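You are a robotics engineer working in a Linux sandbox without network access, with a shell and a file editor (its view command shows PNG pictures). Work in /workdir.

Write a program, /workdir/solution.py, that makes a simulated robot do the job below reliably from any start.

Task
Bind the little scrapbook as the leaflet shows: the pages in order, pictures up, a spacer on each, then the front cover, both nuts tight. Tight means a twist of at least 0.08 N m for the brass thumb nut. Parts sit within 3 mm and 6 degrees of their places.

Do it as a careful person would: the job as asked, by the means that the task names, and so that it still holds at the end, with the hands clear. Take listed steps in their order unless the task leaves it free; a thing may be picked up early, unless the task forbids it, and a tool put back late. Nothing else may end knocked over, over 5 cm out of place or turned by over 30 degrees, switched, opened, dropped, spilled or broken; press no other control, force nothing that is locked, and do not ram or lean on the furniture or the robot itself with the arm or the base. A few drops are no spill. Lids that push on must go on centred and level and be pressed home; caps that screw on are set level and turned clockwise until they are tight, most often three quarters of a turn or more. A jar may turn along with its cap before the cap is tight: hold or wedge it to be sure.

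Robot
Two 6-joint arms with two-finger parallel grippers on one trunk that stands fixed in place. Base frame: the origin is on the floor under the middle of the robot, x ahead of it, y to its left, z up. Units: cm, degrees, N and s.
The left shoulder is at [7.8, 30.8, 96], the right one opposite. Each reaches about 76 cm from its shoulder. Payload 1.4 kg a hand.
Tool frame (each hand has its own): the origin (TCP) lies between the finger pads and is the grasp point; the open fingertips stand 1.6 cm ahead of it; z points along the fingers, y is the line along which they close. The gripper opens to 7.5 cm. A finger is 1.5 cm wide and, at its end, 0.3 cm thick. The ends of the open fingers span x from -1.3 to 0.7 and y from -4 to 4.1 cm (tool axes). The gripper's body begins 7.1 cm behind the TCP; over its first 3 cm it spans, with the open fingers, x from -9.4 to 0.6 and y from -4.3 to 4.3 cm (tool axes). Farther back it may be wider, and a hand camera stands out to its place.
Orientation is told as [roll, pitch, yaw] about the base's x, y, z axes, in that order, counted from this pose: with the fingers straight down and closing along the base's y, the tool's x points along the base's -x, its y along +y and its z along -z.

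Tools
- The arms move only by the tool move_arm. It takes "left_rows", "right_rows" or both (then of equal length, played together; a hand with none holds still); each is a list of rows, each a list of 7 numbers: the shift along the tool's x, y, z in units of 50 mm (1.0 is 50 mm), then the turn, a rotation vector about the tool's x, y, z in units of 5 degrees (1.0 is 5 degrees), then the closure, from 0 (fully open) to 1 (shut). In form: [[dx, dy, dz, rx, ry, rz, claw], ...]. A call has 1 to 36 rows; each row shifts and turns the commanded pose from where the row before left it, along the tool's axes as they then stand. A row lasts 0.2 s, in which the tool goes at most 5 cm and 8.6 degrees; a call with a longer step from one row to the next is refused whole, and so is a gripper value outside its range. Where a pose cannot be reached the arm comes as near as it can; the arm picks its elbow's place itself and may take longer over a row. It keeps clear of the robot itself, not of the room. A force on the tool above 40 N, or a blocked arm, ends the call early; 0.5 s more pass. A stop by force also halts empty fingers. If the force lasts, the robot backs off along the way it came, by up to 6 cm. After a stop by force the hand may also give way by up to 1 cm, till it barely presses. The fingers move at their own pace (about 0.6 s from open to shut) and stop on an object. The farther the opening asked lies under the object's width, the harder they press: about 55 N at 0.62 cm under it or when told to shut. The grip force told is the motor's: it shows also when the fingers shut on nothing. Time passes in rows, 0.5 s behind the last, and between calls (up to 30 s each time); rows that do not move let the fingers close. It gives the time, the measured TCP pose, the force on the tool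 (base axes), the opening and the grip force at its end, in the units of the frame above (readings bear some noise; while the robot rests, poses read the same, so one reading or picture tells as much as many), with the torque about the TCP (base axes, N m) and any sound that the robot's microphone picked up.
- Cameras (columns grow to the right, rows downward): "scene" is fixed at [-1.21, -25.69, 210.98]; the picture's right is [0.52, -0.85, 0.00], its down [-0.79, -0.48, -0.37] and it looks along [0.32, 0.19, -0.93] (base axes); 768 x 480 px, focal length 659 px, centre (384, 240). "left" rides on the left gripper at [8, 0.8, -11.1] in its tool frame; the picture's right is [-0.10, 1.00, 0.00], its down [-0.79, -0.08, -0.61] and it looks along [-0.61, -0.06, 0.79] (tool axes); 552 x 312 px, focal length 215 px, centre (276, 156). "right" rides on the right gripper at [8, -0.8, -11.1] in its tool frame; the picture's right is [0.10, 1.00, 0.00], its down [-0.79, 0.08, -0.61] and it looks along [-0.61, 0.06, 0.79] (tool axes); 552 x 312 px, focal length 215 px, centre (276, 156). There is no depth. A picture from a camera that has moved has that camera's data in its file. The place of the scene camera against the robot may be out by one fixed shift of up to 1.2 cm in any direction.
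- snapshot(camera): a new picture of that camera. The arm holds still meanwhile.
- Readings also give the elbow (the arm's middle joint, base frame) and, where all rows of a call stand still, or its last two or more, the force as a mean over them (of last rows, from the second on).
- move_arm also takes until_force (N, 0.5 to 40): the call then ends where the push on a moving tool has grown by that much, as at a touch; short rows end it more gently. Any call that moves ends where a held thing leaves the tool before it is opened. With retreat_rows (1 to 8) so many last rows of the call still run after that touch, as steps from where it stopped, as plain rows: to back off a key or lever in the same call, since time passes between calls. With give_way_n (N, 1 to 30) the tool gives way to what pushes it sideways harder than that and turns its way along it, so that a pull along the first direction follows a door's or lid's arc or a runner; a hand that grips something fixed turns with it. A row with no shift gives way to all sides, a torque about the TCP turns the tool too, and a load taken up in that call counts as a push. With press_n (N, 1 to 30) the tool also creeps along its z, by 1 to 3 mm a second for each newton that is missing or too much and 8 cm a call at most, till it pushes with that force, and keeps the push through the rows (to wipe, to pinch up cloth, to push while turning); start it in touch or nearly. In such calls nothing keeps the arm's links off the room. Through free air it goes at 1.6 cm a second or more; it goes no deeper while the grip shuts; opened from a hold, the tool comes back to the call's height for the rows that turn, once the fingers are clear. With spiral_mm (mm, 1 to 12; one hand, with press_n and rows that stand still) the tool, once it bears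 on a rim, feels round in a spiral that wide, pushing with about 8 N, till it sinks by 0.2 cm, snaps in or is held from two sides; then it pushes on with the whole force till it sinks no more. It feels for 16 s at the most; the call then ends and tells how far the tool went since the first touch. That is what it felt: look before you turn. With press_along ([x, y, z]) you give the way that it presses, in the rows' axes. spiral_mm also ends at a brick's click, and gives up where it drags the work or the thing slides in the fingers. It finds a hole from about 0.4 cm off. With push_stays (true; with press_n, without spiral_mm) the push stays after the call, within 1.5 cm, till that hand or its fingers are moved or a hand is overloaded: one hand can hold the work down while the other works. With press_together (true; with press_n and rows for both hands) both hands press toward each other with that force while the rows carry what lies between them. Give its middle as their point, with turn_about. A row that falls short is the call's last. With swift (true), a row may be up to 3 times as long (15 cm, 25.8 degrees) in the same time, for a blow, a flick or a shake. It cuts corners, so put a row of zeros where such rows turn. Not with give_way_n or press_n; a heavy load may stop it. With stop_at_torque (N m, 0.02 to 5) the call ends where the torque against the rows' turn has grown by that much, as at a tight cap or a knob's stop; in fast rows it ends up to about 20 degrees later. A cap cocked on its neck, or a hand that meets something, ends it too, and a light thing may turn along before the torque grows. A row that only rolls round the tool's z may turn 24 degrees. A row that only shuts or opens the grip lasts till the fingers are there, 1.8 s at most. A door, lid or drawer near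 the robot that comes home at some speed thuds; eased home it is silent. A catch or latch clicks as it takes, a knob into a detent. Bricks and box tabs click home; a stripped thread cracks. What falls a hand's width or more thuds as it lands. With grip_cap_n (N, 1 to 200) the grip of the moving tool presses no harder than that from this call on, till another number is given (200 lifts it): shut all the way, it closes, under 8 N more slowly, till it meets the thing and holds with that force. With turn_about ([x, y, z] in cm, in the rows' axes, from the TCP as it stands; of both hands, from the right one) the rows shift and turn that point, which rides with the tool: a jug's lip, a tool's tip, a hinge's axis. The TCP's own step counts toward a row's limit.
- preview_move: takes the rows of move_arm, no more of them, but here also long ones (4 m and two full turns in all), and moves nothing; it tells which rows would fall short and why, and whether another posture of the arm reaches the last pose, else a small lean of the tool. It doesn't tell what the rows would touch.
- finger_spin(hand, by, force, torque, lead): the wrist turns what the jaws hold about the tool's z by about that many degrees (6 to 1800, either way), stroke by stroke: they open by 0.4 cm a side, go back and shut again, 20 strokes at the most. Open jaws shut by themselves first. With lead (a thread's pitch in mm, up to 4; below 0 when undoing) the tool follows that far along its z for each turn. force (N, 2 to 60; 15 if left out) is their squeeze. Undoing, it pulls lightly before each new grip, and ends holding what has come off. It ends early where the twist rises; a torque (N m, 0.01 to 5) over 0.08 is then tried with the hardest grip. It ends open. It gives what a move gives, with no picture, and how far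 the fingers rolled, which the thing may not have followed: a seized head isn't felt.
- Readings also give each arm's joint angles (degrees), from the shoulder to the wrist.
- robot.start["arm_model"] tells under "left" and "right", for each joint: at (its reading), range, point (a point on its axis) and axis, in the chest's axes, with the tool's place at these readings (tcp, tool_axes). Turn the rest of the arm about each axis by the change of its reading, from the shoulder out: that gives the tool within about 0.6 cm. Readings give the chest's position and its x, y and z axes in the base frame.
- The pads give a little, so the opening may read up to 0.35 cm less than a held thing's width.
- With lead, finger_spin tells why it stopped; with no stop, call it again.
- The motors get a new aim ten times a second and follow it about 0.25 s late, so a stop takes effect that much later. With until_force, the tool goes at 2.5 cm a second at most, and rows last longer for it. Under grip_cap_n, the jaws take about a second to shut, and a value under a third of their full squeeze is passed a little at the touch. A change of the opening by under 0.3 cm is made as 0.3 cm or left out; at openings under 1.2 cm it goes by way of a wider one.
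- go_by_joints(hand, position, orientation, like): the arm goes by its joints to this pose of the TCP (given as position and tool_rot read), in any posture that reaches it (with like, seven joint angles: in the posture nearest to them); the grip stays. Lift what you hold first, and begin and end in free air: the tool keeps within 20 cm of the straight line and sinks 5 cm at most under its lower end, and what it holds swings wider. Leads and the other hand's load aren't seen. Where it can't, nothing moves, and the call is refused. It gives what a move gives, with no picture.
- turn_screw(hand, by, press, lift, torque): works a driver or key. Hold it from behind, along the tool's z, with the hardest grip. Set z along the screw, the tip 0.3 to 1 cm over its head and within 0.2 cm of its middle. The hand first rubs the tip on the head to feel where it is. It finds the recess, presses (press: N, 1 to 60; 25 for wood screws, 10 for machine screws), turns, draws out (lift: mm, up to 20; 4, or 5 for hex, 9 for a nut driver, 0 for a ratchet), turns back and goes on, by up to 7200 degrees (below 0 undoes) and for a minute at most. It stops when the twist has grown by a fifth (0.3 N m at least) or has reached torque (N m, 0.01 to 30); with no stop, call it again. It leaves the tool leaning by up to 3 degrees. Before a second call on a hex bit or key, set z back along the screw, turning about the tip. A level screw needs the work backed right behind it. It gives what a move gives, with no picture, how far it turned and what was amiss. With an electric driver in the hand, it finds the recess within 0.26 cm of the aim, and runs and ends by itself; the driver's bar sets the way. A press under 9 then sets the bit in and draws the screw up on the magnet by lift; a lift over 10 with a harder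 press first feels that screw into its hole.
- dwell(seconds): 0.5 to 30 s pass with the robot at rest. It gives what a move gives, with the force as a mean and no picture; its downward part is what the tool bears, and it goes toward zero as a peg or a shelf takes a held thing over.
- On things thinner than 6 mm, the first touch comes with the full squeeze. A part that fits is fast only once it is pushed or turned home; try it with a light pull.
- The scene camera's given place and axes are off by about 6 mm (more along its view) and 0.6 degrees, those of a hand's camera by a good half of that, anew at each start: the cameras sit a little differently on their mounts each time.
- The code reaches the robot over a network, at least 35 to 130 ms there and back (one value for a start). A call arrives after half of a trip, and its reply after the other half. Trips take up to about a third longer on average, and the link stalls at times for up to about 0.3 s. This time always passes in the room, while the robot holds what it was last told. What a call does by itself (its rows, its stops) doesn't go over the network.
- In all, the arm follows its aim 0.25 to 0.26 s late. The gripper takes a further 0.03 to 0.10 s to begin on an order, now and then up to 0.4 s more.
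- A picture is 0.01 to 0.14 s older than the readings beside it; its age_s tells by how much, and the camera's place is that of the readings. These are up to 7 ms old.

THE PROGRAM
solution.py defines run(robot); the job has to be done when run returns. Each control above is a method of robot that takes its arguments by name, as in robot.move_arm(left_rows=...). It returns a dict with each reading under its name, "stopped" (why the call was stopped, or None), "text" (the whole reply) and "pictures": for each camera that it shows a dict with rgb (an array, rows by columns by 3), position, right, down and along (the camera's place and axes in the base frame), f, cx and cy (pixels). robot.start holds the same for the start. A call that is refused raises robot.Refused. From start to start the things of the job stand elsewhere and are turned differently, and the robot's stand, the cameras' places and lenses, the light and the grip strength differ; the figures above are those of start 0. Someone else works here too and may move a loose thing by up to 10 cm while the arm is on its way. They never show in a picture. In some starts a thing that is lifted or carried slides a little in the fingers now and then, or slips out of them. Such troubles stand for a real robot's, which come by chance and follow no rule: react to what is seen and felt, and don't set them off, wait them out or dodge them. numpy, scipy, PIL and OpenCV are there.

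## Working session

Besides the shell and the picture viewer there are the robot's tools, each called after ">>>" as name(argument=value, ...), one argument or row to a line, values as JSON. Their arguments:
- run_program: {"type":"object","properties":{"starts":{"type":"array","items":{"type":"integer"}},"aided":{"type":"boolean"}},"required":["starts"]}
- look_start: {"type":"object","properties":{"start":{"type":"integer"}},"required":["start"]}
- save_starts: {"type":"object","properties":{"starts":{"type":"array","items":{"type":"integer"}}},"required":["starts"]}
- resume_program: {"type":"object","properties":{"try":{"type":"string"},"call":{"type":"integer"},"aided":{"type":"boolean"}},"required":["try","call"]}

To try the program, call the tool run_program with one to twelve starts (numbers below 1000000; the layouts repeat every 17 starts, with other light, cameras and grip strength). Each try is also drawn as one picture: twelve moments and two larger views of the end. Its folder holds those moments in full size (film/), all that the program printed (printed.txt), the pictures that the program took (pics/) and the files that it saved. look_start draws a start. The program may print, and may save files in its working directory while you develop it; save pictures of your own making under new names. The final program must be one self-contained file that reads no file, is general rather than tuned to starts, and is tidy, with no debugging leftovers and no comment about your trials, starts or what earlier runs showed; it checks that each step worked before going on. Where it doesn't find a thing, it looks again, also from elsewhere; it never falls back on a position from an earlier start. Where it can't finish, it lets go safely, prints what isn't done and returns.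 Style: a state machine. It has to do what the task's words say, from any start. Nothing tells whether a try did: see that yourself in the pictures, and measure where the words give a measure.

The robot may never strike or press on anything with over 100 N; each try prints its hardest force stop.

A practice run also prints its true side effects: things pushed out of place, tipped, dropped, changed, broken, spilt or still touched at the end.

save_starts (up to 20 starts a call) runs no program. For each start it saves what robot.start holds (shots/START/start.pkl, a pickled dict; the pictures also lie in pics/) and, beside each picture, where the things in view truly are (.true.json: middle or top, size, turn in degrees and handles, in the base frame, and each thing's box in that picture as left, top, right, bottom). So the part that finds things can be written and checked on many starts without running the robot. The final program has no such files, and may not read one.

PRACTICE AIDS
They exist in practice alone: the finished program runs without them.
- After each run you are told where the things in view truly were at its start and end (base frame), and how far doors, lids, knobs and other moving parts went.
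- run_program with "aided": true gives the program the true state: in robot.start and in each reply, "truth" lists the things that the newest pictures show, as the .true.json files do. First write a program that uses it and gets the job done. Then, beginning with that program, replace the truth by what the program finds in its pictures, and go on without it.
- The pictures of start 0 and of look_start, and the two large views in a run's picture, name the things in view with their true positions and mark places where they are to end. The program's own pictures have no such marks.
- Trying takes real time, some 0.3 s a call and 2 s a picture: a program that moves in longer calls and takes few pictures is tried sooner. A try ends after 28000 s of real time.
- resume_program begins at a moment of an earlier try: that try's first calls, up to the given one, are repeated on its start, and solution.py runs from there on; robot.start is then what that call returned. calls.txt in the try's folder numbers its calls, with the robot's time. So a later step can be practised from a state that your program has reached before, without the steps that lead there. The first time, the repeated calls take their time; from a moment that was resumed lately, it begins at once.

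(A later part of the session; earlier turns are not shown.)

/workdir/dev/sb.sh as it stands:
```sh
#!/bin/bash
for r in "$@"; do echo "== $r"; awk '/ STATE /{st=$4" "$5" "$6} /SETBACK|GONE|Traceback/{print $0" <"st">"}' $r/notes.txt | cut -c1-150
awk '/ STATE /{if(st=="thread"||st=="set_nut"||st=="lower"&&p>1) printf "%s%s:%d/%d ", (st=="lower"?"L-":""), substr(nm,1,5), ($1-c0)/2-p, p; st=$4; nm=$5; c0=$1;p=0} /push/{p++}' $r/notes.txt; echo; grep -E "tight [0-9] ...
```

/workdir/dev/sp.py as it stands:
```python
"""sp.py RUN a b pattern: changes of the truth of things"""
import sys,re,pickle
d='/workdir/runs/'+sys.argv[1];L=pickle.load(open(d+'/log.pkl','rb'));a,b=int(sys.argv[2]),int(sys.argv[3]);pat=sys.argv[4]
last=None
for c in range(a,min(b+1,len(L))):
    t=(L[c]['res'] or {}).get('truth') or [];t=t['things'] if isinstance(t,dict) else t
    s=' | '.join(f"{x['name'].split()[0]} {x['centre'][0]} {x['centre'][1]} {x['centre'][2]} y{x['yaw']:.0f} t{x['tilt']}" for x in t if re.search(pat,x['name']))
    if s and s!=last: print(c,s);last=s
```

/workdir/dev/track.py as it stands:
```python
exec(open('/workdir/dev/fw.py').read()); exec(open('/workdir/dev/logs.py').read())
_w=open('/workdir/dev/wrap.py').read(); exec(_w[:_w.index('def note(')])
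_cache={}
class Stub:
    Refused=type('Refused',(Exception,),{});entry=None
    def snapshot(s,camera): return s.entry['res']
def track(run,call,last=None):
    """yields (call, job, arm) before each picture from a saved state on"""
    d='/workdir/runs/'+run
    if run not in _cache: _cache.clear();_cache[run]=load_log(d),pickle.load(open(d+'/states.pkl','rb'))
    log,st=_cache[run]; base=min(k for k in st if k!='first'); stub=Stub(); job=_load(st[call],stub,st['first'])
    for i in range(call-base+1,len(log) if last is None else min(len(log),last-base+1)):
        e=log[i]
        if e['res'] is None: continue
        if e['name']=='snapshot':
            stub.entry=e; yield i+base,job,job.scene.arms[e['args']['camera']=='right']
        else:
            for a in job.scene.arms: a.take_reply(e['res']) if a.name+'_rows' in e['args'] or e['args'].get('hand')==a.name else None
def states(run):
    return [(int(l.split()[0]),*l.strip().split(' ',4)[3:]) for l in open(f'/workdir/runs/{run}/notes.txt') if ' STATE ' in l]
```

>>> run_program(
  starts=[200057,200059,200060,200061,200063,200064,200066,200067,200069,200072],
  aided=true,
)

```text
start 200057: the program ran to its end; ended at 1038 s after 581 calls; force stops 0; side effects: none; picture: runs/044_start200057/film.png
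truly, at the start (base frame, cm): blue scrapbook page middle [47.0, 10.0, 75.7], turned -90.0 degrees; grey spacer strip middle [46.5, -18.5, 75.5], turned -90.0 degrees; yellow scrapbook page middle [56.2, 24.5, 75.7], turned -90.0 degrees; grey spacer strip middle [46.5, -24.0, 75.5], turned -90.0 degrees; green scrapbook page middle [56.2, 10.0, 75.7], turned -90.0 degrees; grey spacer strip middle [46.5, -29.5, 75.5], turned -90.0 degrees; pink scrapbook page middle [47.0, 24.5, 75.7], turned -90.0 degrees; grey spacer strip middle [46.5, -35.0, 75.5], turned -90.0 degrees; scrapbook front middle [56.2, -21.6, 75.6], turned -90.0 degrees; brass thumb nut middle [58.1, -39.3, 74.9], turned -33.0 degrees; brass thumb nut middle [57.1, -44.4, 74.0], turned 48.0 degrees; green craft board middle [52.0, -5.0, 74.6], turned -90.0 degrees; scrapbook back middle [54.5, -5.1, 77.1], turned -90.0 degrees
truly, at the end (base frame, cm): blue scrapbook page middle [54.5, -4.9, 76.0], turned -91.0 degrees; grey spacer strip middle [54.6, -0.2, 76.1], turned -91.0 degrees; yellow scrapbook page middle [54.5, -4.9, 76.5], turned -90.0 degrees; grey spacer strip middle [54.5, -0.2, 76.6], turned -89.0 degrees; green scrapbook page middle [54.5, -4.9, 77.0], turned -91.0 degrees; grey spacer strip middle [54.5, -0.2, 77.1], turned 89.0 degrees; pink scrapbook page middle [54.5, -4.9, 77.6], turned -89.0 degrees; grey spacer strip middle [54.4, -0.2, 77.7], turned 91.0 degrees; scrapbook front middle [54.4, -4.9, 78.0], turned -90.0 degrees; brass thumb nut middle [56.3, -0.2, 78.8], turned 8.0 degrees; brass thumb nut middle [52.7, -0.2, 78.8], turned -148.0 degrees; orange t-shirt middle [66.1, 53.7, 77.3], its own corners (two of the hem, then the upper outer ends) [[58.8,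 53.7, 73.6], [66.0, 55.1, 73.6], [71.4, 44.3, 73.6], [61.2, 62.1, 73.6]], the middle of its top edge [74.0, 52.7, 74.2], 19% lying open; green craft board middle [52.0, -5.0, 74.6], turned -90.0 degrees; scrapbook back middle [54.5, -5.0, 77.1], turned -90.0 degrees
The scrapbook is bound.
real 1536 sim 1038.3 calls 582 todo 0 setbacks 0

start 200059: the program ran to its end; ended at 1001 s after 547 calls; force stops 0; side effects: none; picture: runs/044_start200059/film.png
truly, at the start (base frame, cm): blue scrapbook page middle [42.0, 10.0, 75.7], turned -90.0 degrees; grey spacer strip middle [41.5, -18.5, 75.5], turned -90.0 degrees; yellow scrapbook page middle [51.2, 24.5, 75.7], turned -90.0 degrees; grey spacer strip middle [41.5, -24.0, 75.5], turned -90.0 degrees; green scrapbook page middle [51.2, 10.0, 75.7], turned -90.0 degrees; grey spacer strip middle [41.5, -29.5, 75.5], turned -90.0 degrees; pink scrapbook page middle [42.0, 24.5, 75.7], turned -90.0 degrees; grey spacer strip middle [41.5, -35.0, 75.5], turned -90.0 degrees; scrapbook front middle [51.2, -21.6, 75.6], turned -90.0 degrees; brass thumb nut middle [50.0, -33.9, 74.9], turned 121.0 degrees; brass thumb nut middle [51.7, -42.6, 74.9], turned -71.0 degrees; green craft board middle [47.0, -5.0, 74.6], turned -90.0 degrees; scrapbook back middle [49.5, -5.1, 77.1], turned -90.0 degrees
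truly, at the end (base frame, cm): blue scrapbook page middle [49.5, -5.0, 76.0], turned -89.0 degrees; grey spacer strip middle [49.4, -0.3, 76.1], turned -89.0 degrees; yellow scrapbook page middle [49.6, -5.0, 76.5], turned -89.0 degrees; grey spacer strip middle [49.4, -0.3, 76.6], turned -89.0 degrees; green scrapbook page middle [49.6, -5.0, 77.0], turned -89.0 degrees; grey spacer strip middle [49.4, -0.3, 77.1], turned -89.0 degrees; pink scrapbook page middle [49.6, -5.1, 77.6], turned -89.0 degrees; grey spacer strip middle [49.4, -0.4, 77.7], turned -89.0 degrees; scrapbook front middle [49.5, -5.1, 78.0], turned -89.0 degrees; brass thumb nut middle [51.3, -0.3, 78.8], turned -169.0 degrees; brass thumb nut middle [47.7, -0.3, 78.8], turned 23.0 degrees; orange t-shirt middle [61.1, 53.7, 77.3], its own corners (two of the hem, then the upper outer ends) [[53.8, 53.7, 73.6], [61.0, 55.1, 73.6], [66.4, 44.4, 73.6], [56.2, 62.1, 73.6]], the middle of its top edge [69.0, 52.7, 74.2], 19% lying open; green craft board middle [47.0, -5.0, 74.6], turned -90.0 degrees; scrapbook back middle [49.5, -5.1, 77.1], turned -89.0 degrees
The scrapbook is bound.
real 1541 sim 1001.2 calls 548 todo 0 setbacks 0

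start 200060: the program ran to its end; ended at 1036 s after 587 calls; force stops 0; side effects: none; picture: runs/044_start200060/film.png
truly, at the start (base frame, cm): blue scrapbook page middle [42.0, 5.0, 75.7], turned -90.0 degrees; grey spacer strip middle [41.5, -23.5, 75.5], turned -90.0 degrees; yellow scrapbook page middle [51.2, 19.5, 75.7], turned -90.0 degrees; grey spacer strip middle [41.5, -29.0, 75.5], turned -90.0 degrees; green scrapbook page middle [51.2, 5.0, 75.7], turned -90.0 degrees; grey spacer strip middle [41.5, -34.5, 75.5], turned -90.0 degrees; pink scrapbook page middle [42.0, 19.5, 75.7], turned -90.0 degrees; grey spacer strip middle [41.5, -40.0, 75.5], turned -90.0 degrees; scrapbook front middle [51.2, -26.6, 75.6], turned -90.0 degrees; brass thumb nut middle [50.5, -40.5, 74.9], turned -34.0 degrees; brass thumb nut middle [50.5, -46.1, 74.9], turned 117.0 degrees; green craft board middle [47.0, -10.0, 74.6], turned -90.0 degrees; scrapbook back middle [49.5, -10.1, 77.1], turned -90.0 degrees
truly, at the end (base frame, cm): blue scrapbook page middle [49.4, -10.0, 76.1], turned -90.0 degrees; yellow scrapbook page middle [49.7, -10.0, 76.6], turned -88.0 degrees; green scrapbook page middle [41.3, -18.5, 75.4], turned 90.0 degrees; grey spacer strip middle [41.3, -23.1, 76.1], turned 89.0 degrees; pink scrapbook page middle [49.4, -10.1, 77.1], turned -90.0 degrees; grey spacer strip middle [49.4, -5.4, 77.2], turned -90.0 degrees; scrapbook front middle [51.2, -26.6, 75.6], turned -90.0 degrees; brass thumb nut middle [50.5, -40.5, 74.9], turned -34.0 degrees; brass thumb nut middle [50.5, -46.1, 74.9], turned 117.0 degrees; orange t-shirt middle [61.1, 48.7, 77.3], its own corners (two of the hem, then the upper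 outer ends) [[53.8, 48.7, 73.6], [61.0, 50.1, 73.6], [66.4, 39.4, 73.6], [56.2, 57.1, 73.6]], the middle of its top edge [69.0, 47.7, 74.2], 19% lying open; green craft board middle [47.0, -10.0, 74.6], turned -90.0 degrees; scrapbook back middle [49.4, -10.0, 77.1], turned -90.0 degrees
Giving up: the spacer does not lie on the stack.
Not done: spacer, front cover, nut, nut, retightening, squaring
real 1288 sim 1035.5 calls 588 todo 6 setbacks 16

start 200061: the program ran to its end; ended at 1025 s after 563 calls; force stops 0; side effects: none; picture: runs/044_start200061/film.png
truly, at the start (base frame, cm): blue scrapbook page middle [42.0, 10.0, 75.7], turned -90.0 degrees; grey spacer strip middle [41.5, -18.5, 75.5], turned -90.0 degrees; yellow scrapbook page middle [51.2, 24.5, 75.7], turned -90.0 degrees; grey spacer strip middle [41.5, -24.0, 75.5], turned -90.0 degrees; green scrapbook page middle [51.2, 10.0, 75.7], turned -90.0 degrees; grey spacer strip middle [41.5, -29.5, 75.5], turned -90.0 degrees; pink scrapbook page middle [42.0, 24.5, 75.7], turned -90.0 degrees; grey spacer strip middle [41.5, -35.0, 75.5], turned -90.0 degrees; scrapbook front middle [51.2, -21.6, 75.6], turned -90.0 degrees; brass thumb nut middle [51.2, -32.5, 74.9], turned -90.0 degrees; brass thumb nut middle [50.6, -41.9, 74.9], turned 160.0 degrees; green craft board middle [47.0, -5.0, 74.6], turned -90.0 degrees; scrapbook back middle [49.5, -5.1, 77.1], turned -90.0 degrees
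truly, at the end (base frame, cm): blue scrapbook page middle [49.5, -5.0, 76.0], turned -90.0 degrees; grey spacer strip middle [49.5, -0.3, 76.1], turned -90.0 degrees; yellow scrapbook page middle [49.6, -4.9, 76.5], turned -89.0 degrees; grey spacer strip middle [49.5, -0.2, 76.6], turned -89.0 degrees; green scrapbook page middle [49.6, -4.9, 77.1], turned -89.0 degrees; grey spacer strip middle [49.5, -0.3, 77.1], turned -88.0 degrees; pink scrapbook page middle [49.6, -5.0, 77.6], turned -89.0 degrees; grey spacer strip middle [49.5, -0.3, 77.7], turned -89.0 degrees; scrapbook front middle [49.5, -5.0, 78.0], turned -88.0 degrees; brass thumb nut middle [51.3, -0.3, 78.8], turned -30.0 degrees; brass thumb nut middle [47.7, -0.3, 78.8], turned -109.0 degrees; orange t-shirt middle [61.1, 53.7, 77.3], its own corners (two of the hem, then the upper outer ends) [[53.8, 53.7, 73.6], [61.0, 55.1, 73.6], [66.4, 44.4, 73.6], [56.2, 62.1, 73.6]], the middle of its top edge [69.0, 52.7, 74.2], 19% lying open; green craft board middle [47.0, -5.0, 74.6], turned -90.0 degrees; scrapbook back middle [49.5, -5.1, 77.1], turned -89.0 degrees
The scrapbook is bound.
real 1477 sim 1025.1 calls 564 todo 0 setbacks 1

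start 200063: the program ran to its end; ended at 1113 s after 616 calls; force stops 0; side effects: none; picture: runs/044_start200063/film.png
truly, at the start (base frame, cm): blue scrapbook page middle [42.0, 20.0, 75.7], turned -90.0 degrees; grey spacer strip middle [41.5, -8.5, 75.5], turned -90.0 degrees; yellow scrapbook page middle [51.2, 34.5, 75.7], turned -90.0 degrees; grey spacer strip middle [41.5, -14.0, 75.5], turned -90.0 degrees; green scrapbook page middle [51.2, 20.0, 75.7], turned -90.0 degrees; grey spacer strip middle [41.5, -19.5, 75.5], turned -90.0 degrees; pink scrapbook page middle [42.0, 34.5, 75.7], turned -90.0 degrees; grey spacer strip middle [41.5, -25.0, 75.5], turned -90.0 degrees; scrapbook front middle [51.2, -11.6, 75.6], turned -90.0 degrees; brass thumb nut middle [50.1, -23.7, 74.9], turned 142.0 degrees; brass thumb nut middle [50.4, -35.5, 74.0], turned 5.0 degrees; green craft board middle [47.0, 5.0, 74.6], turned -90.0 degrees; scrapbook back middle [49.5, 4.9, 77.1], turned -90.0 degrees
truly, at the end (base frame, cm): blue scrapbook page middle [49.4, 5.1, 76.0], turned -90.0 degrees; yellow scrapbook page middle [49.5, 5.0, 76.5], turned -89.0 degrees; green scrapbook page middle [49.5, 5.0, 77.0], turned -90.0 degrees; grey spacer strip middle [49.5, 9.7, 77.1], turned -90.0 degrees; pink scrapbook page middle [49.5, 5.0, 77.6], turned -90.0 degrees; scrapbook front middle [49.5, 5.0, 78.0], turned -90.0 degrees; brass thumb nut middle [51.3, 9.7, 78.8], turned -176.0 degrees; brass thumb nut middle [47.7, 9.7, 78.8], turned 13.0 degrees; green craft board middle [47.0, 5.0, 74.6], turned -90.0 degrees; scrapbook back middle [49.5, 5.0, 77.1], turned -90.0 degrees; orange t-shirt middle [61.1, 63.7, 77.3],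 its own corners (two of the hem, then the upper outer ends) [[53.8, 63.7, 73.6], [61.0, 65.1, 73.6], [66.4, 54.4, 73.6], [56.2, 72.1, 73.6]], the middle of its top edge [69.0, 62.7, 74.2], 19% lying open
The scrapbook is bound.
real 1363 sim 1113.2 calls 617 todo 0 setbacks 2

start 200064: the program ran to its end; ended at 1177 s after 637 calls; force stops 0; side effects: none; picture: runs/044_start200064/film.png
truly, at the start (base frame, cm): blue scrapbook page middle [47.0, 5.0, 75.7], turned -90.0 degrees; grey spacer strip middle [46.5, -23.5, 75.5], turned -90.0 degrees; yellow scrapbook page middle [56.2, 19.5, 75.7], turned -90.0 degrees; grey spacer strip middle [46.5, -29.0, 75.5], turned -90.0 degrees; green scrapbook page middle [56.2, 5.0, 75.7], turned -90.0 degrees; grey spacer strip middle [46.5, -34.5, 75.5], turned -90.0 degrees; pink scrapbook page middle [47.0, 19.5, 75.7], turned -90.0 degrees; grey spacer strip middle [46.5, -40.0, 75.5], turned -90.0 degrees; scrapbook front middle [56.2, -26.6, 75.6], turned -90.0 degrees; brass thumb nut middle [56.2, -37.5, 74.9], turned -90.0 degrees; brass thumb nut middle [54.1, -49.1, 74.0], turned -31.0 degrees; green craft board middle [52.0, -10.0, 74.6], turned -90.0 degrees; scrapbook back middle [54.5, -10.1, 77.1], turned -90.0 degrees
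truly, at the end (base frame, cm): blue scrapbook page middle [54.4, -10.0, 76.0], turned -90.0 degrees; grey spacer strip middle [54.5, -5.3, 76.1], turned -90.0 degrees; yellow scrapbook page middle [54.5, -9.9, 76.5], turned -90.0 degrees; grey spacer strip middle [54.5, -5.2, 76.6], turned -91.0 degrees; green scrapbook page middle [54.5, -9.9, 77.1], turned -90.0 degrees; grey spacer strip middle [54.5, -5.2, 77.1], turned -90.0 degrees; pink scrapbook page middle [54.6, -9.9, 77.6], turned -90.0 degrees; grey spacer strip middle [54.5, -5.3, 77.7], turned 90.0 degrees; scrapbook front middle [54.5, -10.1, 78.0], turned -90.0 degrees; brass thumb nut middle [56.3, -5.3, 78.8], turned -39.0 degrees; brass thumb nut middle [52.7, -5.3, 78.8], turned 160.0 degrees; green craft board middle [52.0, -10.0, 74.6], turned -90.0 degrees; scrapbook back middle [54.5, -10.0, 77.1], turned -90.0 degrees; orange t-shirt middle [66.1, 48.7, 77.3], its own corners (two of the hem, then the upper outer ends) [[58.8, 48.7, 73.6], [66.0, 50.1, 73.6], [71.4, 39.3, 73.6], [61.2, 57.1, 73.6]], the middle of its top edge [74.0, 47.7, 74.2], 19% lying open
The scrapbook is bound.
real 1693 sim 1177.3 calls 638 todo 0 setbacks 2

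start 200066: the program ran to its end; ended at 1083 s after 603 calls; force stops 0; side effects: none; picture: runs/044_start200066/film.png
truly, at the start (base frame, cm): blue scrapbook page middle [47.0, 10.0, 75.7], turned -90.0 degrees; grey spacer strip middle [46.5, -18.5, 75.5], turned -90.0 degrees; yellow scrapbook page middle [56.2, 24.5, 75.7], turned -90.0 degrees; grey spacer strip middle [46.5, -24.0, 75.5], turned -90.0 degrees; green scrapbook page middle [56.2, 10.0, 75.7], turned -90.0 degrees; grey spacer strip middle [46.5, -29.5, 75.5], turned -90.0 degrees; pink scrapbook page middle [47.0, 24.5, 75.7], turned -90.0 degrees; grey spacer strip middle [46.5, -35.0, 75.5], turned -90.0 degrees; scrapbook front middle [56.2, -21.5, 75.6], turned -90.0 degrees; brass thumb nut middle [56.2, -32.5, 74.9], turned -90.0 degrees; brass thumb nut middle [57.1, -40.9, 74.9], turned -61.0 degrees; orange t-shirt middle [66.1, 53.7, 77.3], its own corners (two of the hem, then the upper outer ends) [[58.7, 53.7, 73.6], [66.0, 55.1, 73.6], [71.4, 44.4, 73.6], [61.1, 62.2, 73.6]], the middle of its top edge [74.0, 52.8, 74.2], 19% lying open
truly, at the end (base frame, cm): blue scrapbook page middle [54.5, -4.9, 76.0], turned -90.0 degrees; grey spacer strip middle [54.6, -0.2, 76.1], turned -90.0 degrees; yellow scrapbook page middle [54.6, -4.9, 76.5], turned -90.0 degrees; grey spacer strip middle [54.6, -0.2, 76.6], turned -90.0 degrees; green scrapbook page middle [54.5, -4.9, 77.1], turned -90.0 degrees; grey spacer strip middle [54.6, -0.2, 77.1], turned 89.0 degrees; pink scrapbook page middle [54.5, -4.9, 77.6], turned -91.0 degrees; grey spacer strip middle [54.5, -0.2, 77.7], turned 89.0 degrees; scrapbook front middle [54.5, -5.0, 78.0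], turned -89.0 degrees; brass thumb nut middle [56.3, -0.2, 78.8], turned -40.0 degrees; brass thumb nut middle [52.7, -0.3, 78.8], turned -10.0 degrees; orange t-shirt middle [66.1, 53.7, 77.3], its own corners (two of the hem, then the upper outer ends) [[58.7, 53.7, 73.6], [66.0, 55.1, 73.6], [71.4, 44.4, 73.6], [61.1, 62.2, 73.6]], the middle of its top edge [74.0, 52.8, 74.2], 19% lying open; green craft board middle [52.1, -4.9, 74.6], turned -90.0 degrees; scrapbook back middle [54.6, -5.0, 77.1], turned -89.0 degrees
The scrapbook is bound.
real 1585 sim 1082.6 calls 604 todo 0 setbacks 0

start 200067: the program ran to its end; ended at 1153 s after 614 calls; force stops 0; side effects: none; picture: runs/044_start200067/film.png
truly, at the start (base frame, cm): blue scrapbook page middle [47.0, 5.0, 75.7], turned -90.0 degrees; grey spacer strip middle [46.5, -23.5, 75.5], turned -90.0 degrees; yellow scrapbook page middle [56.2, 19.5, 75.7], turned -90.0 degrees; grey spacer strip middle [46.5, -29.0, 75.5], turned -90.0 degrees; green scrapbook page middle [56.2, 5.0, 75.7], turned -90.0 degrees; grey spacer strip middle [46.5, -34.5, 75.5], turned -90.0 degrees; pink scrapbook page middle [47.0, 19.5, 75.7], turned -90.0 degrees; grey spacer strip middle [46.5, -40.0, 75.5], turned -90.0 degrees; scrapbook front middle [56.2, -26.6, 75.6], turned -90.0 degrees; brass thumb nut middle [56.2, -37.5, 74.9], turned -90.0 degrees; brass thumb nut middle [54.6, -43.6, 74.9], turned -73.0 degrees; orange t-shirt middle [66.1, 48.7, 77.3], its own corners (two of the hem, then the upper outer ends) [[58.8, 48.7, 73.6], [66.0, 50.1, 73.6], [71.4, 39.3, 73.6], [61.2, 57.1, 73.6]], the middle of its top edge [74.0, 47.7, 74.2], 19% lying open
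truly, at the end (base frame, cm): blue scrapbook page middle [54.5, -9.9, 76.0], turned -90.0 degrees; grey spacer strip middle [54.5, -5.2, 76.1], turned -90.0 degrees; yellow scrapbook page middle [54.5, -9.9, 76.5], turned -90.0 degrees; grey spacer strip middle [54.6, -5.2, 76.6], turned -90.0 degrees; green scrapbook page middle [54.5, -9.9, 77.0], turned -90.0 degrees; grey spacer strip middle [54.6, -5.2, 77.1], turned -90.0 degrees; pink scrapbook page middle [54.5, -10.0, 77.6], turned -91.0 degrees; grey spacer strip middle [54.6, -5.3, 77.7], turned 88.0 degrees; scrapbook front middle [54.5, -10.0, 78.0], turned -91.0 degrees; brass thumb nut middle [56.3, -5.3, 78.8], turned -101.0 degrees; brass thumb nut middle [52.7, -5.3, 78.8], turned -4.0 degrees; green craft board middle [52.0, -10.0, 74.6], turned -90.0 degrees; scrapbook back middle [54.5, -10.0, 77.1], turned -90.0 degrees; orange t-shirt middle [66.1, 48.7, 77.3], its own corners (two of the hem, then the upper outer ends) [[58.8, 48.7, 73.6], [66.0, 50.1, 73.6], [71.4, 39.3, 73.6], [61.2, 57.1, 73.6]], the middle of its top edge [74.0, 47.7, 74.2], 19% lying open
The scrapbook is bound.
real 1665 sim 1153.0 calls 615 todo 0 setbacks 3

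start 200069: the program ran to its end; ended at 1067 s after 584 calls; force stops 0; side effects: none; picture: runs/044_start200069/film.png
truly, at the start (base frame, cm): blue scrapbook page middle [47.0, 5.0, 75.7], turned -90.0 degrees; grey spacer strip middle [46.5, -23.5, 75.5], turned -90.0 degrees; yellow scrapbook page middle [56.2, 19.5, 75.7], turned -90.0 degrees; grey spacer strip middle [46.5, -29.0, 75.5], turned -90.0 degrees; green scrapbook page middle [56.2, 5.0, 75.7], turned -90.0 degrees; grey spacer strip middle [46.5, -34.5, 75.5], turned -90.0 degrees; pink scrapbook page middle [47.0, 19.5, 75.7], turned -90.0 degrees; grey spacer strip middle [46.5, -40.0, 75.5], turned -90.0 degrees; scrapbook front middle [56.2, -26.6, 75.6], turned -90.0 degrees; brass thumb nut middle [56.2, -37.5, 74.9], turned -90.0 degrees; brass thumb nut middle [57.0, -46.2, 74.9], turned 87.0 degrees; green craft board middle [52.0, -10.0, 74.6], turned -90.0 degrees; scrapbook back middle [54.5, -10.1, 77.1], turned -90.0 degrees
truly, at the end (base frame, cm): blue scrapbook page middle [54.5, -9.9, 76.0], turned -90.0 degrees; grey spacer strip middle [54.6, -5.2, 76.1], turned -90.0 degrees; yellow scrapbook page middle [54.6, -9.9, 76.5], turned -90.0 degrees; grey spacer strip middle [54.5, -5.3, 77.1], turned 90.0 degrees; green scrapbook page middle [54.5, -9.9, 77.0], turned -90.0 degrees; grey spacer strip middle [54.5, -5.2, 76.6], turned 90.0 degrees; pink scrapbook page middle [54.5, -9.9, 77.6], turned -89.0 degrees; grey spacer strip middle [54.4, -5.2, 77.7], turned 91.0 degrees; scrapbook front middle [54.5, -10.0, 78.0], turned -89.0 degrees; brass thumb nut middle [56.3, -5.3, 78.8], turned -47.0 degrees; brass thumb nut middle [52.7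, -5.3, 78.8], turned 163.0 degrees; green craft board middle [52.0, -10.0, 74.6], turned -90.0 degrees; orange t-shirt middle [66.1, 48.7, 77.3], its own corners (two of the hem, then the upper outer ends) [[58.8, 48.7, 73.6], [66.0, 50.1, 73.6], [71.4, 39.3, 73.6], [61.2, 57.1, 73.6]], the middle of its top edge [74.0, 47.7, 74.2], 19% lying open; scrapbook back middle [54.5, -10.0, 77.1], turned -90.0 degrees
The scrapbook is bound.
real 1666 sim 1067.5 calls 585 todo 0 setbacks 1

start 200072: the program ran to its end; ended at 1008 s after 563 calls; force stops 0; side effects: none; picture: runs/044_start200072/film.png
truly, at the start (base frame, cm): blue scrapbook page middle [42.0, 15.0, 75.7], turned -90.0 degrees; grey spacer strip middle [41.5, -13.5, 75.5], turned -90.0 degrees; yellow scrapbook page middle [51.2, 29.5, 75.7], turned -90.0 degrees; grey spacer strip middle [41.5, -19.0, 75.5], turned -90.0 degrees; green scrapbook page middle [51.2, 15.0, 75.7], turned -90.0 degrees; grey spacer strip middle [41.5, -24.5, 75.5], turned -90.0 degrees; pink scrapbook page middle [42.0, 29.5, 75.7], turned -90.0 degrees; grey spacer strip middle [41.5, -30.0, 75.5], turned -90.0 degrees; scrapbook front middle [51.2, -16.6, 75.6], turned -90.0 degrees; brass thumb nut middle [51.2, -27.5, 74.9], turned -90.0 degrees; brass thumb nut middle [51.2, -32.5, 74.9], turned -90.0 degrees; scrapbook back middle [49.5, -0.1, 77.1], turned -90.0 degrees; green craft board middle [47.0, 0.0, 74.6], turned -90.0 degrees; scrapbook leaflet middle [77.8, 12.3, 86.8], turned -90.0 degrees
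truly, at the end (base frame, cm): blue scrapbook page middle [49.5, 0.0, 76.0], turned -90.0 degrees; yellow scrapbook page middle [49.4, 0.0, 76.5], turned -91.0 degrees; green scrapbook page middle [49.5, 0.0, 77.1], turned -90.0 degrees; pink scrapbook page middle [49.4, 0.0, 77.6], turned -91.0 degrees; scrapbook front middle [49.5, 0.0, 78.0], turned -91.0 degrees; brass thumb nut middle [47.7, 4.7, 78.8], turned -20.0 degrees; brass thumb nut middle [51.3, 4.7, 78.8], turned -40.0 degrees; orange t-shirt middle [61.1, 58.7, 77.3], its own corners (two of the hem, then the upper outer ends) [[53.8, 58.7, 73.6], [61.0, 60.1, 73.6], [66.4, 49.4, 73.6], [56.2, 67.1, 73.6]], the middle of its top edge [69.0, 57.7, 74.2], 19% lying open; green craft board middle [47.0, 0.0, 74.6], turned -90.0 degrees; scrapbook back middle [49.5, 0.0, 77.1], turned -90.0 degrees
The scrapbook is bound.
real 1341 sim 1007.6 calls 564 todo 0 setbacks 1
```

```bash
cd /workdir; export OMP_NUM_THREADS=1 OPENBLAS_NUM_THREADS=1; dev/sb.sh runs/044_* | cut -c1-170
```

```text
== runs/044_start200057
blue:3/1 space:3/2 yello:2/2 space:3/1 L-space:1/2 green:1/1 space:5/2 pink:1/1 L-pink:1/2 space:2/1 L-space:1/2 front:2/1 nut:7/1 nut:3/1 
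tight 23;tight 17;tight 1;pinch 5.73;
== runs/044_start200059
blue:2/2 space:1/2 yello:3/1 L-yello:1/2 space:2/1 green:9/5 L-green:1/2 space:3/2 pink:1/2 space:3/1 L-space:1/2 front:2/1 nut:2/1 nut:1/1 
tight 17;tight 13;tight 1;pinch 5.74;
== runs/044_start200060
33 76s SETBACK the left hand has lost its hold <carry blue page>
116 201s SETBACK the left hand has lost its hold <carry yellow page>
253 397s SETBACK the spacer does not lie on the stack <check_seat spacer >
322 499s SETBACK the spacer does not lie on the stack <check_seat spacer >
348 545s SETBACK the spacer is not seen in the hand <carry spacer >
374 616s SETBACK the spacer does not lie as it seemed to <pick spacer >
384 632s GONE spacer 0.24 [-8.08 -17.51 1.16 55.59 -2.89 0.41] <inspect spacer >
388 643s GONE spacer 0.21 [-7.77 -17.49 0.23 21.48 -6.07 0.96] <inspect spacer >
398 670s SETBACK no hand can reach for the spacer <choose spacer >
411 690s SETBACK the spacer does not lie as it seemed to <pick spacer >
424 717s SETBACK a pose is beyond the right arm <pick spacer >
439 749s SETBACK the spacer does not lie as it seemed to <pick spacer >
456 779s SETBACK a pose is beyond the right arm <pick spacer >
469 799s SETBACK the spacer does not lie as it seemed to <pick spacer >
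479 819s GONE spacer 0.24 [-7.90 -17.45 0.09 13.44 41.96 -172.39] <inspect spacer >
492 851s SETBACK the spacer does not lie as it seemed to <pick spacer >
509 888s SETBACK the spacer is not seen under the hand <pick spacer >
519 902s GONE spacer 0.33 [-8.28 -18.17 0.88 -3.00 -2.81 -1.03] <inspect spacer >
527 924s SETBACK no hand can reach for the spacer <choose spacer >
582 1026s SETBACK the spacer does not lie on the stack <check_seat spacer >
blue:2/1 space:3/1 yello:5/3 space:3/2 green:2/1 L-green:1/2 space:3/2 pink:2/1 L-pink:1/2 space:2/1 L-space:1/2 space:6/4 

== runs/044_start200061
266 402s SETBACK the right hand has lost its hold <carry front cover>
blue:2/2 space:1/1 yello:2/1 space:1/1 green:3/3 L-green:1/2 space:4/3 pink:2/2 space:3/1 L-space:1/2 front:1/1 nut:5/1 nut:5/1 
tight 17;tight 13;tight 1;pinch 5.72;
== runs/044_start200063
422 712s SETBACK the nut does not lie as it seemed to <pick nut >
459 777s SETBACK the nut does not lie as it seemed to <pick nut >
blue:3/1 space:2/1 L-space:1/2 yello:2/2 space:2/1 green:2/1 L-green:1/2 space:2/2 pink:6/3 L-pink:1/2 space:3/2 front:6/2 nut:5/1 nut:2/1 
tight 13;tight 13;tight 1;pinch 5.76;
== runs/044_start200064
352 567s SETBACK the nut has not caught its thread <start_thread nut >
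374 596s SETBACK the nut has not caught its thread <start_thread nut >
blue:2/1 space:3/1 yello:9/2 space:6/1 L-space:1/2 green:4/1 L-green:1/2 space:4/1 L-space:1/2 pink:2/2 L-pink:1/2 space:4/1 L-space:1/2 front:2/1 nut:6/1 nut:4/2 nut:2/1
tight 18;tight 15;tight 1;pinch 5.77;
== runs/044_start200066
blue:7/1 space:1/1 yello:5/4 space:2/1 L-space:1/2 green:2/1 space:2/2 pink:5/4 L-pink:1/2 space:3/2 L-space:1/2 front:4/1 nut:2/1 nut:4/1 
tight 22;tight 17;tight 1;pinch 5.68;
== runs/044_start200067
278 474s SETBACK the spacer does not lie on the stack <check_seat spacer >
349 584s SETBACK the nut is not seen in the hand <set_nut nut >
356 592s SETBACK the nut is not seen in the hand <carry nut >
blue:2/1 space:5/4 yello:2/2 space:4/2 green:6/2 L-green:1/2 space:2/2 pink:2/2 L-pink:1/2 space:3/2 L-space:1/2 front:1/1 nut:5/0 nut:3/2 nut:2/1 
tight 21;tight 16;tight 1;pinch 5.74;
== runs/044_start200069
555 1023s SETBACK the nut is not seen on its post <check_tight nut >
blue:3/2 space:5/1 yello:3/2 space:4/1 green:2/1 space:3/1 L-space:1/2 pink:7/1 L-pink:1/2 space:2/1 L-space:1/2 front:2/1 nut:3/1 nut:4/1 
tight 19;tight 15;tight 2;pinch 5.76;
== runs/044_start200072
283 405s SETBACK the nut does not lie as it seemed to <pick nut >
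blue:2/2 space:1/2 yello:4/1 space:2/1 green:3/1 L-green:1/2 space:1/2 pink:2/1 space:2/2 L-space:1/2 front:3/1 nut:4/1 nut:4/1 
tight 13;tight 13;tight 1;pinch 5.74;
```

```bash
cd /workdir; export OMP_NUM_THREADS=1 OPENBLAS_NUM_THREADS=1; grep -v "course\|scan\|merit" runs/044_start200060/notes.txt | awk '$1>=236 && $1<=350' | sed 's/ [0-9]*s / /; s/0\././g' | cut -c1-105 | uniq | head -70; python3 dev/sp.py 044_start200060 236 350 'spacer|green s' | cut -c1-150 | head -50
```

```text
237 lifted 5.58 [-.01 .10 -.24 .50 .30 .39] .88
237 STATE carry spacer
240 STATE thread spacer
242 holes [.02 -.18 3.60] .01 .80 1.40
244 holes [-.16 .02 3.72] .02 .91 -.20
246 holes [.04 -.01 4.08] .01 .93 .60
246 push 1.48 [.00 .00 .00] 0
248 holes [.10 .05 3.37] .02 .80 .50
248 push .20 [-.19 -.10 -.00] 4
250 holes [-.07 .03 2.12] .01 .91 .10
250 STATE lower spacer
250 holes [-.07 .03 2.12] .01 .91 .10
252 STATE check_seat spacer
253 FOLLOWED spacer .70 .97 [-.03 .19 -.10 -.15 .02 .02]
253 holes [-.08 .22 1.54] .06 .97 -.70
253 SETBACK the spacer does not lie on the stack
253 STATE recover spacer
257 STATE find spacer
259 FOUND spacer .70 [-17.84 22.84 .17 -.85 17.39 9.11] 15.68 11
261 FOUND spacer .89 [-.09 .01 1.72 1.03 -.62 -.17] 1.17 7
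261 STATE inspect spacer
261 STATE choose spacer
261 holes [-.09 .01 1.72] .04 .89 -.70
261 STATE check_seat spacer
262 holes [-.11 .02 1.72] .04 .85 -.70
262 released [-.11 .02 1.72 .25 -.57 -.19] .85
262 STATE choose None
263 grip left carry [.00 .45 1.52 114.15 114.15 -24.08] 5.60 7.50
263 STATE pick pink page
268 hover [-.07 .27 .04] 1.00
270 hover [.02 .06 -.03] 1.00
272 down [-.06 .02 -.00] 1.00
274 shut 5.56 9.90 [-7.56 29.54 .04 -.39 -.01 .32] 1.00
274 holes [-7.23 29.58 .04] .00 1.00 2.80
276 lifted 5.56 [-.01 .03 -.18 .08 .24 -.23] .99
276 STATE carry pink page
279 STATE thread pink page
281 holes [-.18 -.16 3.98] .00 1.00 .90
283 holes [.02 -.03 3.96] .02 .98 .90
283 push 1.35 [.00 .00 .00] 0
285 holes [.05 -.03 2.69] .02 .96 .50
285 STATE lower pink page
285 holes [.05 -.03 2.69] .02 .96 .50
285 push .53 [-.05 .03 -.00] 0
287 holes [.05 -.05 2.43] .01 .98 4.00
287 push 0 [-.10 .11 -.00] 4
291 STATE check_seat pink page
292 holes [-.05 .03 1.95] .01 .98 -1.50
292 released [-.05 .03 1.95 -.30 -.08 -.10] .98
292 STATE choose None
293 grip right carry [-.00 -.26 1.57 -12.86 12.86 12.88] 5.60 7.50
293 STATE pick spacer
296 FOLLOWED spacer .62 1.00 [.01 -.14 -.00 -.00 .00 .00]
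298 hover [-.09 .25 -.02] 1.00
300 hover [.14 .02 -.06] 1.00
302 down [-.05 -.10 .02] .95
304 shut 5.56 15.50 [-8.07 -34.76 .01 -.09 -.04 .02] 1.00
304 holes [-8.39 -34.63 -.01] .00 1.00 1.60
306 lifted 5.56 [-.01 .21 -.24 .28 .04 .28] .80
306 STATE carry spacer
309 STATE thread spacer
311 holes [.19 -.12 4.18] .03 .93 -.10
313 holes [-.03 .02 3.79] .01 .92 .60
313 push 1.18 [.00 .00 .00] 0
315 holes [-.01 .05 2.67] .01 .80 .10
315 STATE lower spacer
315 holes [-.01 .05 2.67] .01 .80 .10
315 push .31 [.01 -.05 -.00] 0
317 holes [-.01 .07 2.54] .01 .79 2.40
317 push 0 [.02 -.14 -.00] 4
236 grey 49.4 -5.4 76.1 y-89 t0 | grey 49.4 -5.3 76.7 y-90 t0 | green 49.6 -10.0 77.1 y-88 t0 | grey 40.7 -34.4 77.1 y-90 t1 | grey 41.5 -40.0 75.5 y-
238 grey 49.4 -5.4 76.1 y-89 t0 | grey 49.4 -5.3 76.7 y-90 t0 | green 49.6 -10.0 77.1 y-88 t0 | grey 49.6 -5.2 82.0 y-89 t0 | grey 41.5 -40.0 75.5 y-9
239 grey 49.4 -5.4 76.1 y-89 t0 | grey 49.4 -5.3 76.7 y-90 t0 | green 49.6 -10.0 77.1 y-88 t0 | grey 49.5 -5.3 81.7 y-89 t0 | grey 41.5 -40.0 75.5 y-9
241 grey 49.4 -5.4 76.1 y-89 t0 | grey 49.4 -5.3 76.7 y-90 t0 | green 49.6 -10.0 77.1 y-88 t0 | grey 49.5 -5.6 79.2 y-89 t1 | grey 41.5 -40.0 75.5 y-9
243 grey 49.4 -5.4 76.1 y-89 t0 | grey 49.4 -5.3 76.7 y-90 t0 | green 49.6 -10.0 77.1 y-88 t0 | grey 49.3 -5.4 79.3 y-89 t1 | grey 41.5 -40.0 75.5 y-9
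245 grey 49.4 -5.4 76.1 y-89 t0 | grey 49.4 -5.3 76.7 y-90 t0 | green 49.6 -10.0 77.1 y-88 t0 | grey 49.5 -5.4 79.7 y-89 t0 | grey 41.5 -40.0 75.5 y-9
247 grey 49.4 -5.4 76.1 y-89 t0 | grey 49.4 -5.3 76.7 y-90 t0 | green 49.6 -10.0 77.1 y-88 t0 | grey 49.5 -5.3 79.0 y-89 t0 | grey 41.5 -40.0 75.5 y-9
249 grey 49.4 -5.3 76.1 y-89 t0 | grey 49.4 -5.2 76.6 y-90 t0 | green 49.5 -10.0 77.1 y-88 t0 | grey 49.4 -5.3 77.7 y-89 t0 | grey 41.5 -40.0 75.5 y-9
251 grey 49.4 -5.3 76.1 y-89 t0 | grey 49.4 -5.2 76.7 y-90 t0 | green 49.5 -10.0 77.1 y-88 t0 | grey 49.4 -5.2 77.2 y-89 t0 | grey 41.5 -40.0 75.5 y-9
286 grey 49.4 -5.3 76.1 y-89 t0 | grey 49.4 -5.3 76.6 y-90 t1 | green 49.5 -10.0 77.1 y-89 t1 | grey 49.4 -5.3 77.1 y-89 t1 | grey 41.5 -40.0 75.5 y-9
288 grey 49.4 -5.4 76.1 y-89 t0 | grey 49.4 -5.3 76.6 y-90 t1 | green 49.4 -10.0 77.1 y-90 t1 | grey 49.4 -5.3 77.1 y-90 t1 | grey 41.5 -40.0 75.5 y-9
290 grey 49.4 -5.3 76.1 y-89 t0 | grey 49.4 -5.3 76.7 y-90 t0 | green 49.3 -10.0 77.1 y-91 t0 | grey 49.4 -5.4 77.2 y-91 t0 | grey 41.5 -40.0 75.5 y-9
303 grey 49.4 -5.3 76.1 y-89 t0 | grey 49.4 -5.3 76.7 y-90 t0 | green 49.3 -10.0 77.1 y-91 t0 | grey 49.4 -5.4 77.2 y-91 t0 | grey 41.4 -40.0 75.6 y-9
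305 grey 49.4 -5.3 76.1 y-89 t0 | grey 49.4 -5.3 76.7 y-90 t0 | green 49.3 -10.0 77.1 y-91 t0 | grey 49.4 -5.4 77.2 y-91 t0 | grey 40.9 -39.9 77.0 y-9
307 grey 49.4 -5.3 76.1 y-89 t0 | grey 49.4 -5.3 76.7 y-90 t0 | green 49.3 -10.0 77.1 y-91 t0 | grey 49.4 -5.4 77.2 y-91 t0 | grey 49.6 -5.3 82.0 y-89
308 grey 49.4 -5.3 76.1 y-89 t0 | grey 49.4 -5.3 76.7 y-90 t0 | green 49.3 -10.0 77.1 y-91 t0 | grey 49.4 -5.4 77.2 y-91 t0 | grey 49.6 -5.3 81.9 y-89
310 grey 49.4 -5.3 76.1 y-89 t0 | grey 49.4 -5.3 76.7 y-90 t0 | green 49.3 -10.0 77.1 y-91 t0 | grey 49.4 -5.4 77.2 y-91 t0 | grey 49.6 -5.5 79.8 y-89
312 grey 49.4 -5.3 76.1 y-89 t0 | grey 49.4 -5.3 76.7 y-90 t0 | green 49.3 -10.0 77.1 y-91 t0 | grey 49.4 -5.4 77.2 y-91 t0 | grey 49.4 -5.4 79.3 y-89
314 grey 49.4 -5.3 76.1 y-89 t0 | grey 49.4 -5.3 76.7 y-90 t0 | green 49.3 -10.0 77.1 y-91 t0 | grey 49.4 -5.4 77.2 y-91 t0 | grey 49.5 -5.3 78.3 y-89
315 grey 49.4 -5.3 76.1 y-89 t0 | grey 49.4 -5.3 76.7 y-90 t0 | green 49.3 -10.0 77.1 y-91 t0 | grey 49.4 -5.4 77.2 y-91 t0 | grey 49.4 -5.3 78.2 y-89
316 grey 49.4 -5.3 76.1 y-89 t0 | grey 49.4 -5.4 76.6 y-90 t0 | green 49.3 -10.0 77.1 y-91 t1 | grey 49.4 -5.3 77.1 y-91 t1 | grey 49.4 -5.3 78.1 y-89
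318 grey 49.4 -5.4 76.1 y-89 t1 | grey 49.4 -5.4 76.6 y-89 t1 | green 49.4 -10.1 77.1 y-90 t1 | grey 49.4 -5.4 77.1 y-90 t2 | grey 49.4 -5.3 78.1 y-89
320 grey 49.4 -5.4 76.1 y-89 t0 | grey 49.4 -5.4 76.7 y-89 t0 | green 49.4 -10.1 77.1 y-90 t0 | grey 49.4 -5.4 77.2 y-90 t0 | grey 49.4 -5.3 77.7 y-89
342 grey 49.5 -5.4 76.1 y-89 t0 | grey 49.5 -5.4 76.6 y-89 t0 | green 49.4 -10.1 77.0 y-90 t0 | grey 49.4 -5.4 77.1 y-91 t0 | grey 49.4 -5.4 77.7 y-89
344 grey 49.4 -5.4 76.4 y-89 t4 | grey 49.3 -5.4 77.0 y-89 t1 | green 49.3 -10.2 77.5 y-90 t0 | grey 49.3 -5.4 77.6 y-90 t1 | grey 49.2 -5.4 78.1 y-89
346 grey 49.4 -5.4 76.1 y-90 t0 | grey 49.5 -5.8 81.9 y-90 t16 | green 49.5 -10.2 83.6 y-90 t15 | grey 49.5 -5.6 82.5 y-91 t17 | grey 49.5 -5.4 83.0 y
347 grey 49.4 -5.4 76.1 y-90 t0 | grey 49.5 -5.8 81.9 y-90 t16 | green 49.5 -10.2 83.6 y-90 t15 | grey 49.5 -5.6 82.5 y-91 t17 | grey 49.5 -5.4 83.0 y
349 grey 49.4 -5.4 76.1 y-90 t0 | grey 49.5 -5.8 81.9 y-90 t16 | green 49.4 -10.2 83.6 y-90 t15 | grey 49.5 -5.6 82.5 y-91 t17 | grey 49.5 -5.4 83.0 y
350 grey 49.4 -5.4 76.1 y-90 t0 | grey 49.4 -5.8 81.9 y-90 t16 | green 49.4 -10.2 83.6 y-90 t15 | grey 49.4 -5.6 82.5 y-91 t17 | grey 49.4 -5.4 83.0 y
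```

```bash
cd /workdir; export OMP_NUM_THREADS=1 OPENBLAS_NUM_THREADS=1; grep -v "course\|merit" runs/044_start200060/notes.txt | awk '$1>=317 && $1<=349' | sed 's/ [0-9]*s / /; s/0\././g' | cut -c1-125 | uniq | head -50; python3 dev/ov.py 044_start200060 "[253,322,328]" 5 3 "(200,90,330,190)" | cut -c1-20
```

```text
317 holes [-.01 .07 2.54] .01 .79 2.40
317 push 0 [.02 -.14 -.00] 4
319 holes [-.04 .07 2.51] .01 .84 3.90
321 STATE check_seat spacer
322 FOLLOWED spacer .74 1.00 [.05 .35 -.40 .02 -.13 -.12]
322 holes [.02 .38 1.73] .48 1.00 -1.00
322 SETBACK the spacer does not lie on the stack
322 STATE recover spacer
326 STATE find spacer
328 FOUND spacer .79 [.03 .13 2.07 -17.06 2.66 2.81] 17.28 11
328 FOUND spacer .96 [-.08 .17 1.97 24.57 .56 1.45] 24.57 11
328 scan True []
328 STATE inspect spacer
330 scan True []
333 FOLLOWED spacer .44 .77 [-.01 .24 -.31 -.02 -.04 -.06]
333 scan True []
333 STATE choose spacer
334 grip right carry [-.00 .48 1.53 -126.63 -126.63 -1.43] 5.60 6.60
334 STATE pick spacer
339 hover [.07 -.13 -.08] .78
341 FOLLOWED spacer .65 .90 [-.02 .07 -.01 -.03 -.03 .01]
341 down [.04 .01 .04] .90
343 shut 5.60 11.70 [.05 .36 1.50 16.09 -5.40 2.01] .80
343 holes [.04 .44 1.48] .35 .80 .50
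345 FOLLOWED spacer .29 .93 [-.15 -.07 .33 -.00 -.01 .01]
345 lifted 5.60 [.03 .25 .19 5.98 1.69 -.28] .93
345 STATE carry spacer
348 SETBACK the spacer is not seen in the hand
348 STATE recover spacer
253 {'board': np.flo
322 {'board': np.flo
328 {'board': np.flo
```

View /workdir/v/a.png

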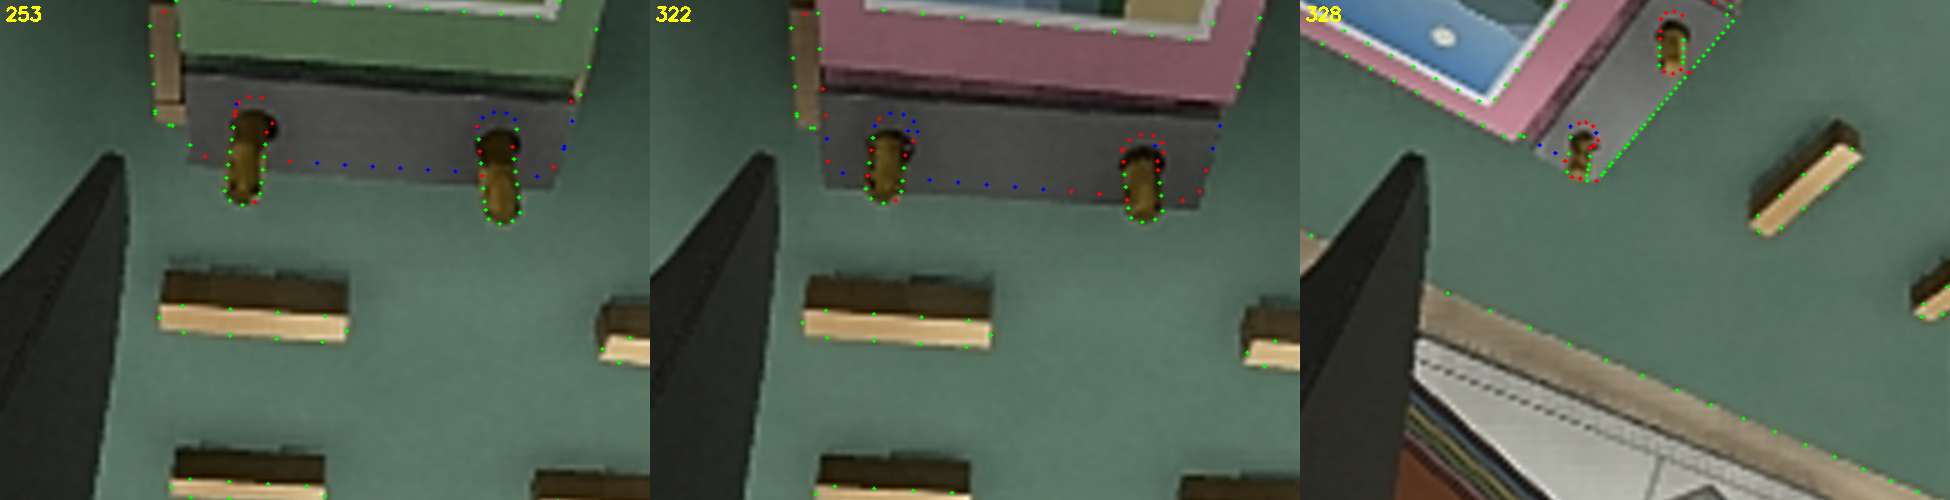

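```bash
cd /workdir; export OMP_NUM_THREADS=1 OPENBLAS_NUM_THREADS=1; sed -n 1,94p src/c_models.py | grep -n "MATCH\|class Shape" ; sed -n '/^class Shape/,/def edges/p' src/c_models.py; grep -h "released" runs/044*/notes.txt runs/035*/notes.txt | awk '{print $NF}' | sort -n | awk '{a[NR]=$1} END{for(i=1;i<=25;i++) printf "%s ", a[i]; print NR}'; grep -n "corners" src/*.py
```

```text
15:FAIR_MATCH, GOOD_MATCH, SURE_MATCH = 0.35, 0.62, 0.75
84:class Shape:
92:                 least_match=GOOD_MATCH, tips=(), size_doubt=0.0):
class Shape:
    """Solids, the edges worth measuring on them, and upright rods whose flanks count as edges too.

    It counts as seen where more than least_match of its edges match; tips are the ways it may lie after a fall;
    size_doubt is the share by which it may look larger or smaller than it is.
    """

    def __init__(self, colour, solids, edges=(), rods=(), thickness=0.0, shiny=False,
                 least_match=GOOD_MATCH, tips=(), size_doubt=0.0):
        self.colour, self.solids, self.rods = np.array(colour, float), solids, rods
        self.fixed_edges, self.thickness, self.shiny = np.vstack([np.zeros((0, 6)), *edges]), thickness, shiny
        self.least_match, self.tips, self.size_doubt = least_match, [np.eye(3), *tips], size_doubt
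        corners = np.vstack([solid.corners for solid in solids])
        self.low, self.high = corners.min(0), corners.max(0)
        self.middle, self.round, self.long = (self.low + self.high) / 2, self.high[0] < 1, self.low[1] < -5
        self.flat = 0 < thickness < NUT_HEIGHT
        self.bounds = block(*np.c_[self.low - 0.01, self.high + 0.01].ravel(), UNKNOWN)

    def edges(self, eye):
0.73 0.73 0.76 0.80 0.81 0.81 0.83 0.83 0.83 0.84 0.85 0.85 0.86 0.86 0.87 0.88 0.88 0.88 0.88 0.88 0.89 0.89 0.90 0.90 0.90 160
src/c_models.py:23:    def __init__(self, corners, colour, holes=(), prints=(), shade=0.8):
src/c_models.py:24:        self.corners = np.array(corners, float)
src/c_models.py:25:        faces = np.unique(ConvexHull(self.corners).equations.round(7), axis=0)
src/c_models.py:70:    corners = np.array([(x0, y0, z), (x1, y0, z), (x1, y1, z), (x0, y1, z), (x0, y0, z)])
src/c_models.py:71:    return np.vstack([line(a, b, int(np.ceil(np.linalg.norm(b - a) / gap))) for a, b in zip(corners, corners[1:])])
src/c_models.py:96:        corners = np.vstack([solid.corners for solid in solids])
src/c_models.py:97:        self.low, self.high = corners.min(0), corners.max(0)
src/d_vision.py:65:        corners, pixels = self.project(apply(body.pose, body.shape.bounds.corners))[0], self.grid(2)
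src/d_vision.py:66:        pixels = pixels[((pixels > corners.min(0)) & (pixels < corners.max(0))).all(1)]
src/g_plan.py:50:        boxes = [(body.pose, solid.corners) for body in scene.bodies if body is not spare for solid in body.shape.solids]
src/g_plan.py:51:        boxes += [(scene.board.pose, np.array(corners)) for corners in (
src/g_plan.py:54:        self.low, self.high = (np.array([pick(corners, axis=0) for _, corners in boxes]) for pick in (np.min, np.max))
src/g_plan.py:205:    corners = np.vstack([solid.corners for solid in shape.solids])
src/g_plan.py:213:        cost, rise = (slope + askew) / 8 + (lean / 40) ** 2, 0.1 - (corners @ rot[2]).min()
src/g_plan.py:223:        floor = apply(place, outline) * (1, 1, 0) + (apply(place, corners)[:, 2].min() + 0.25) * Z
```

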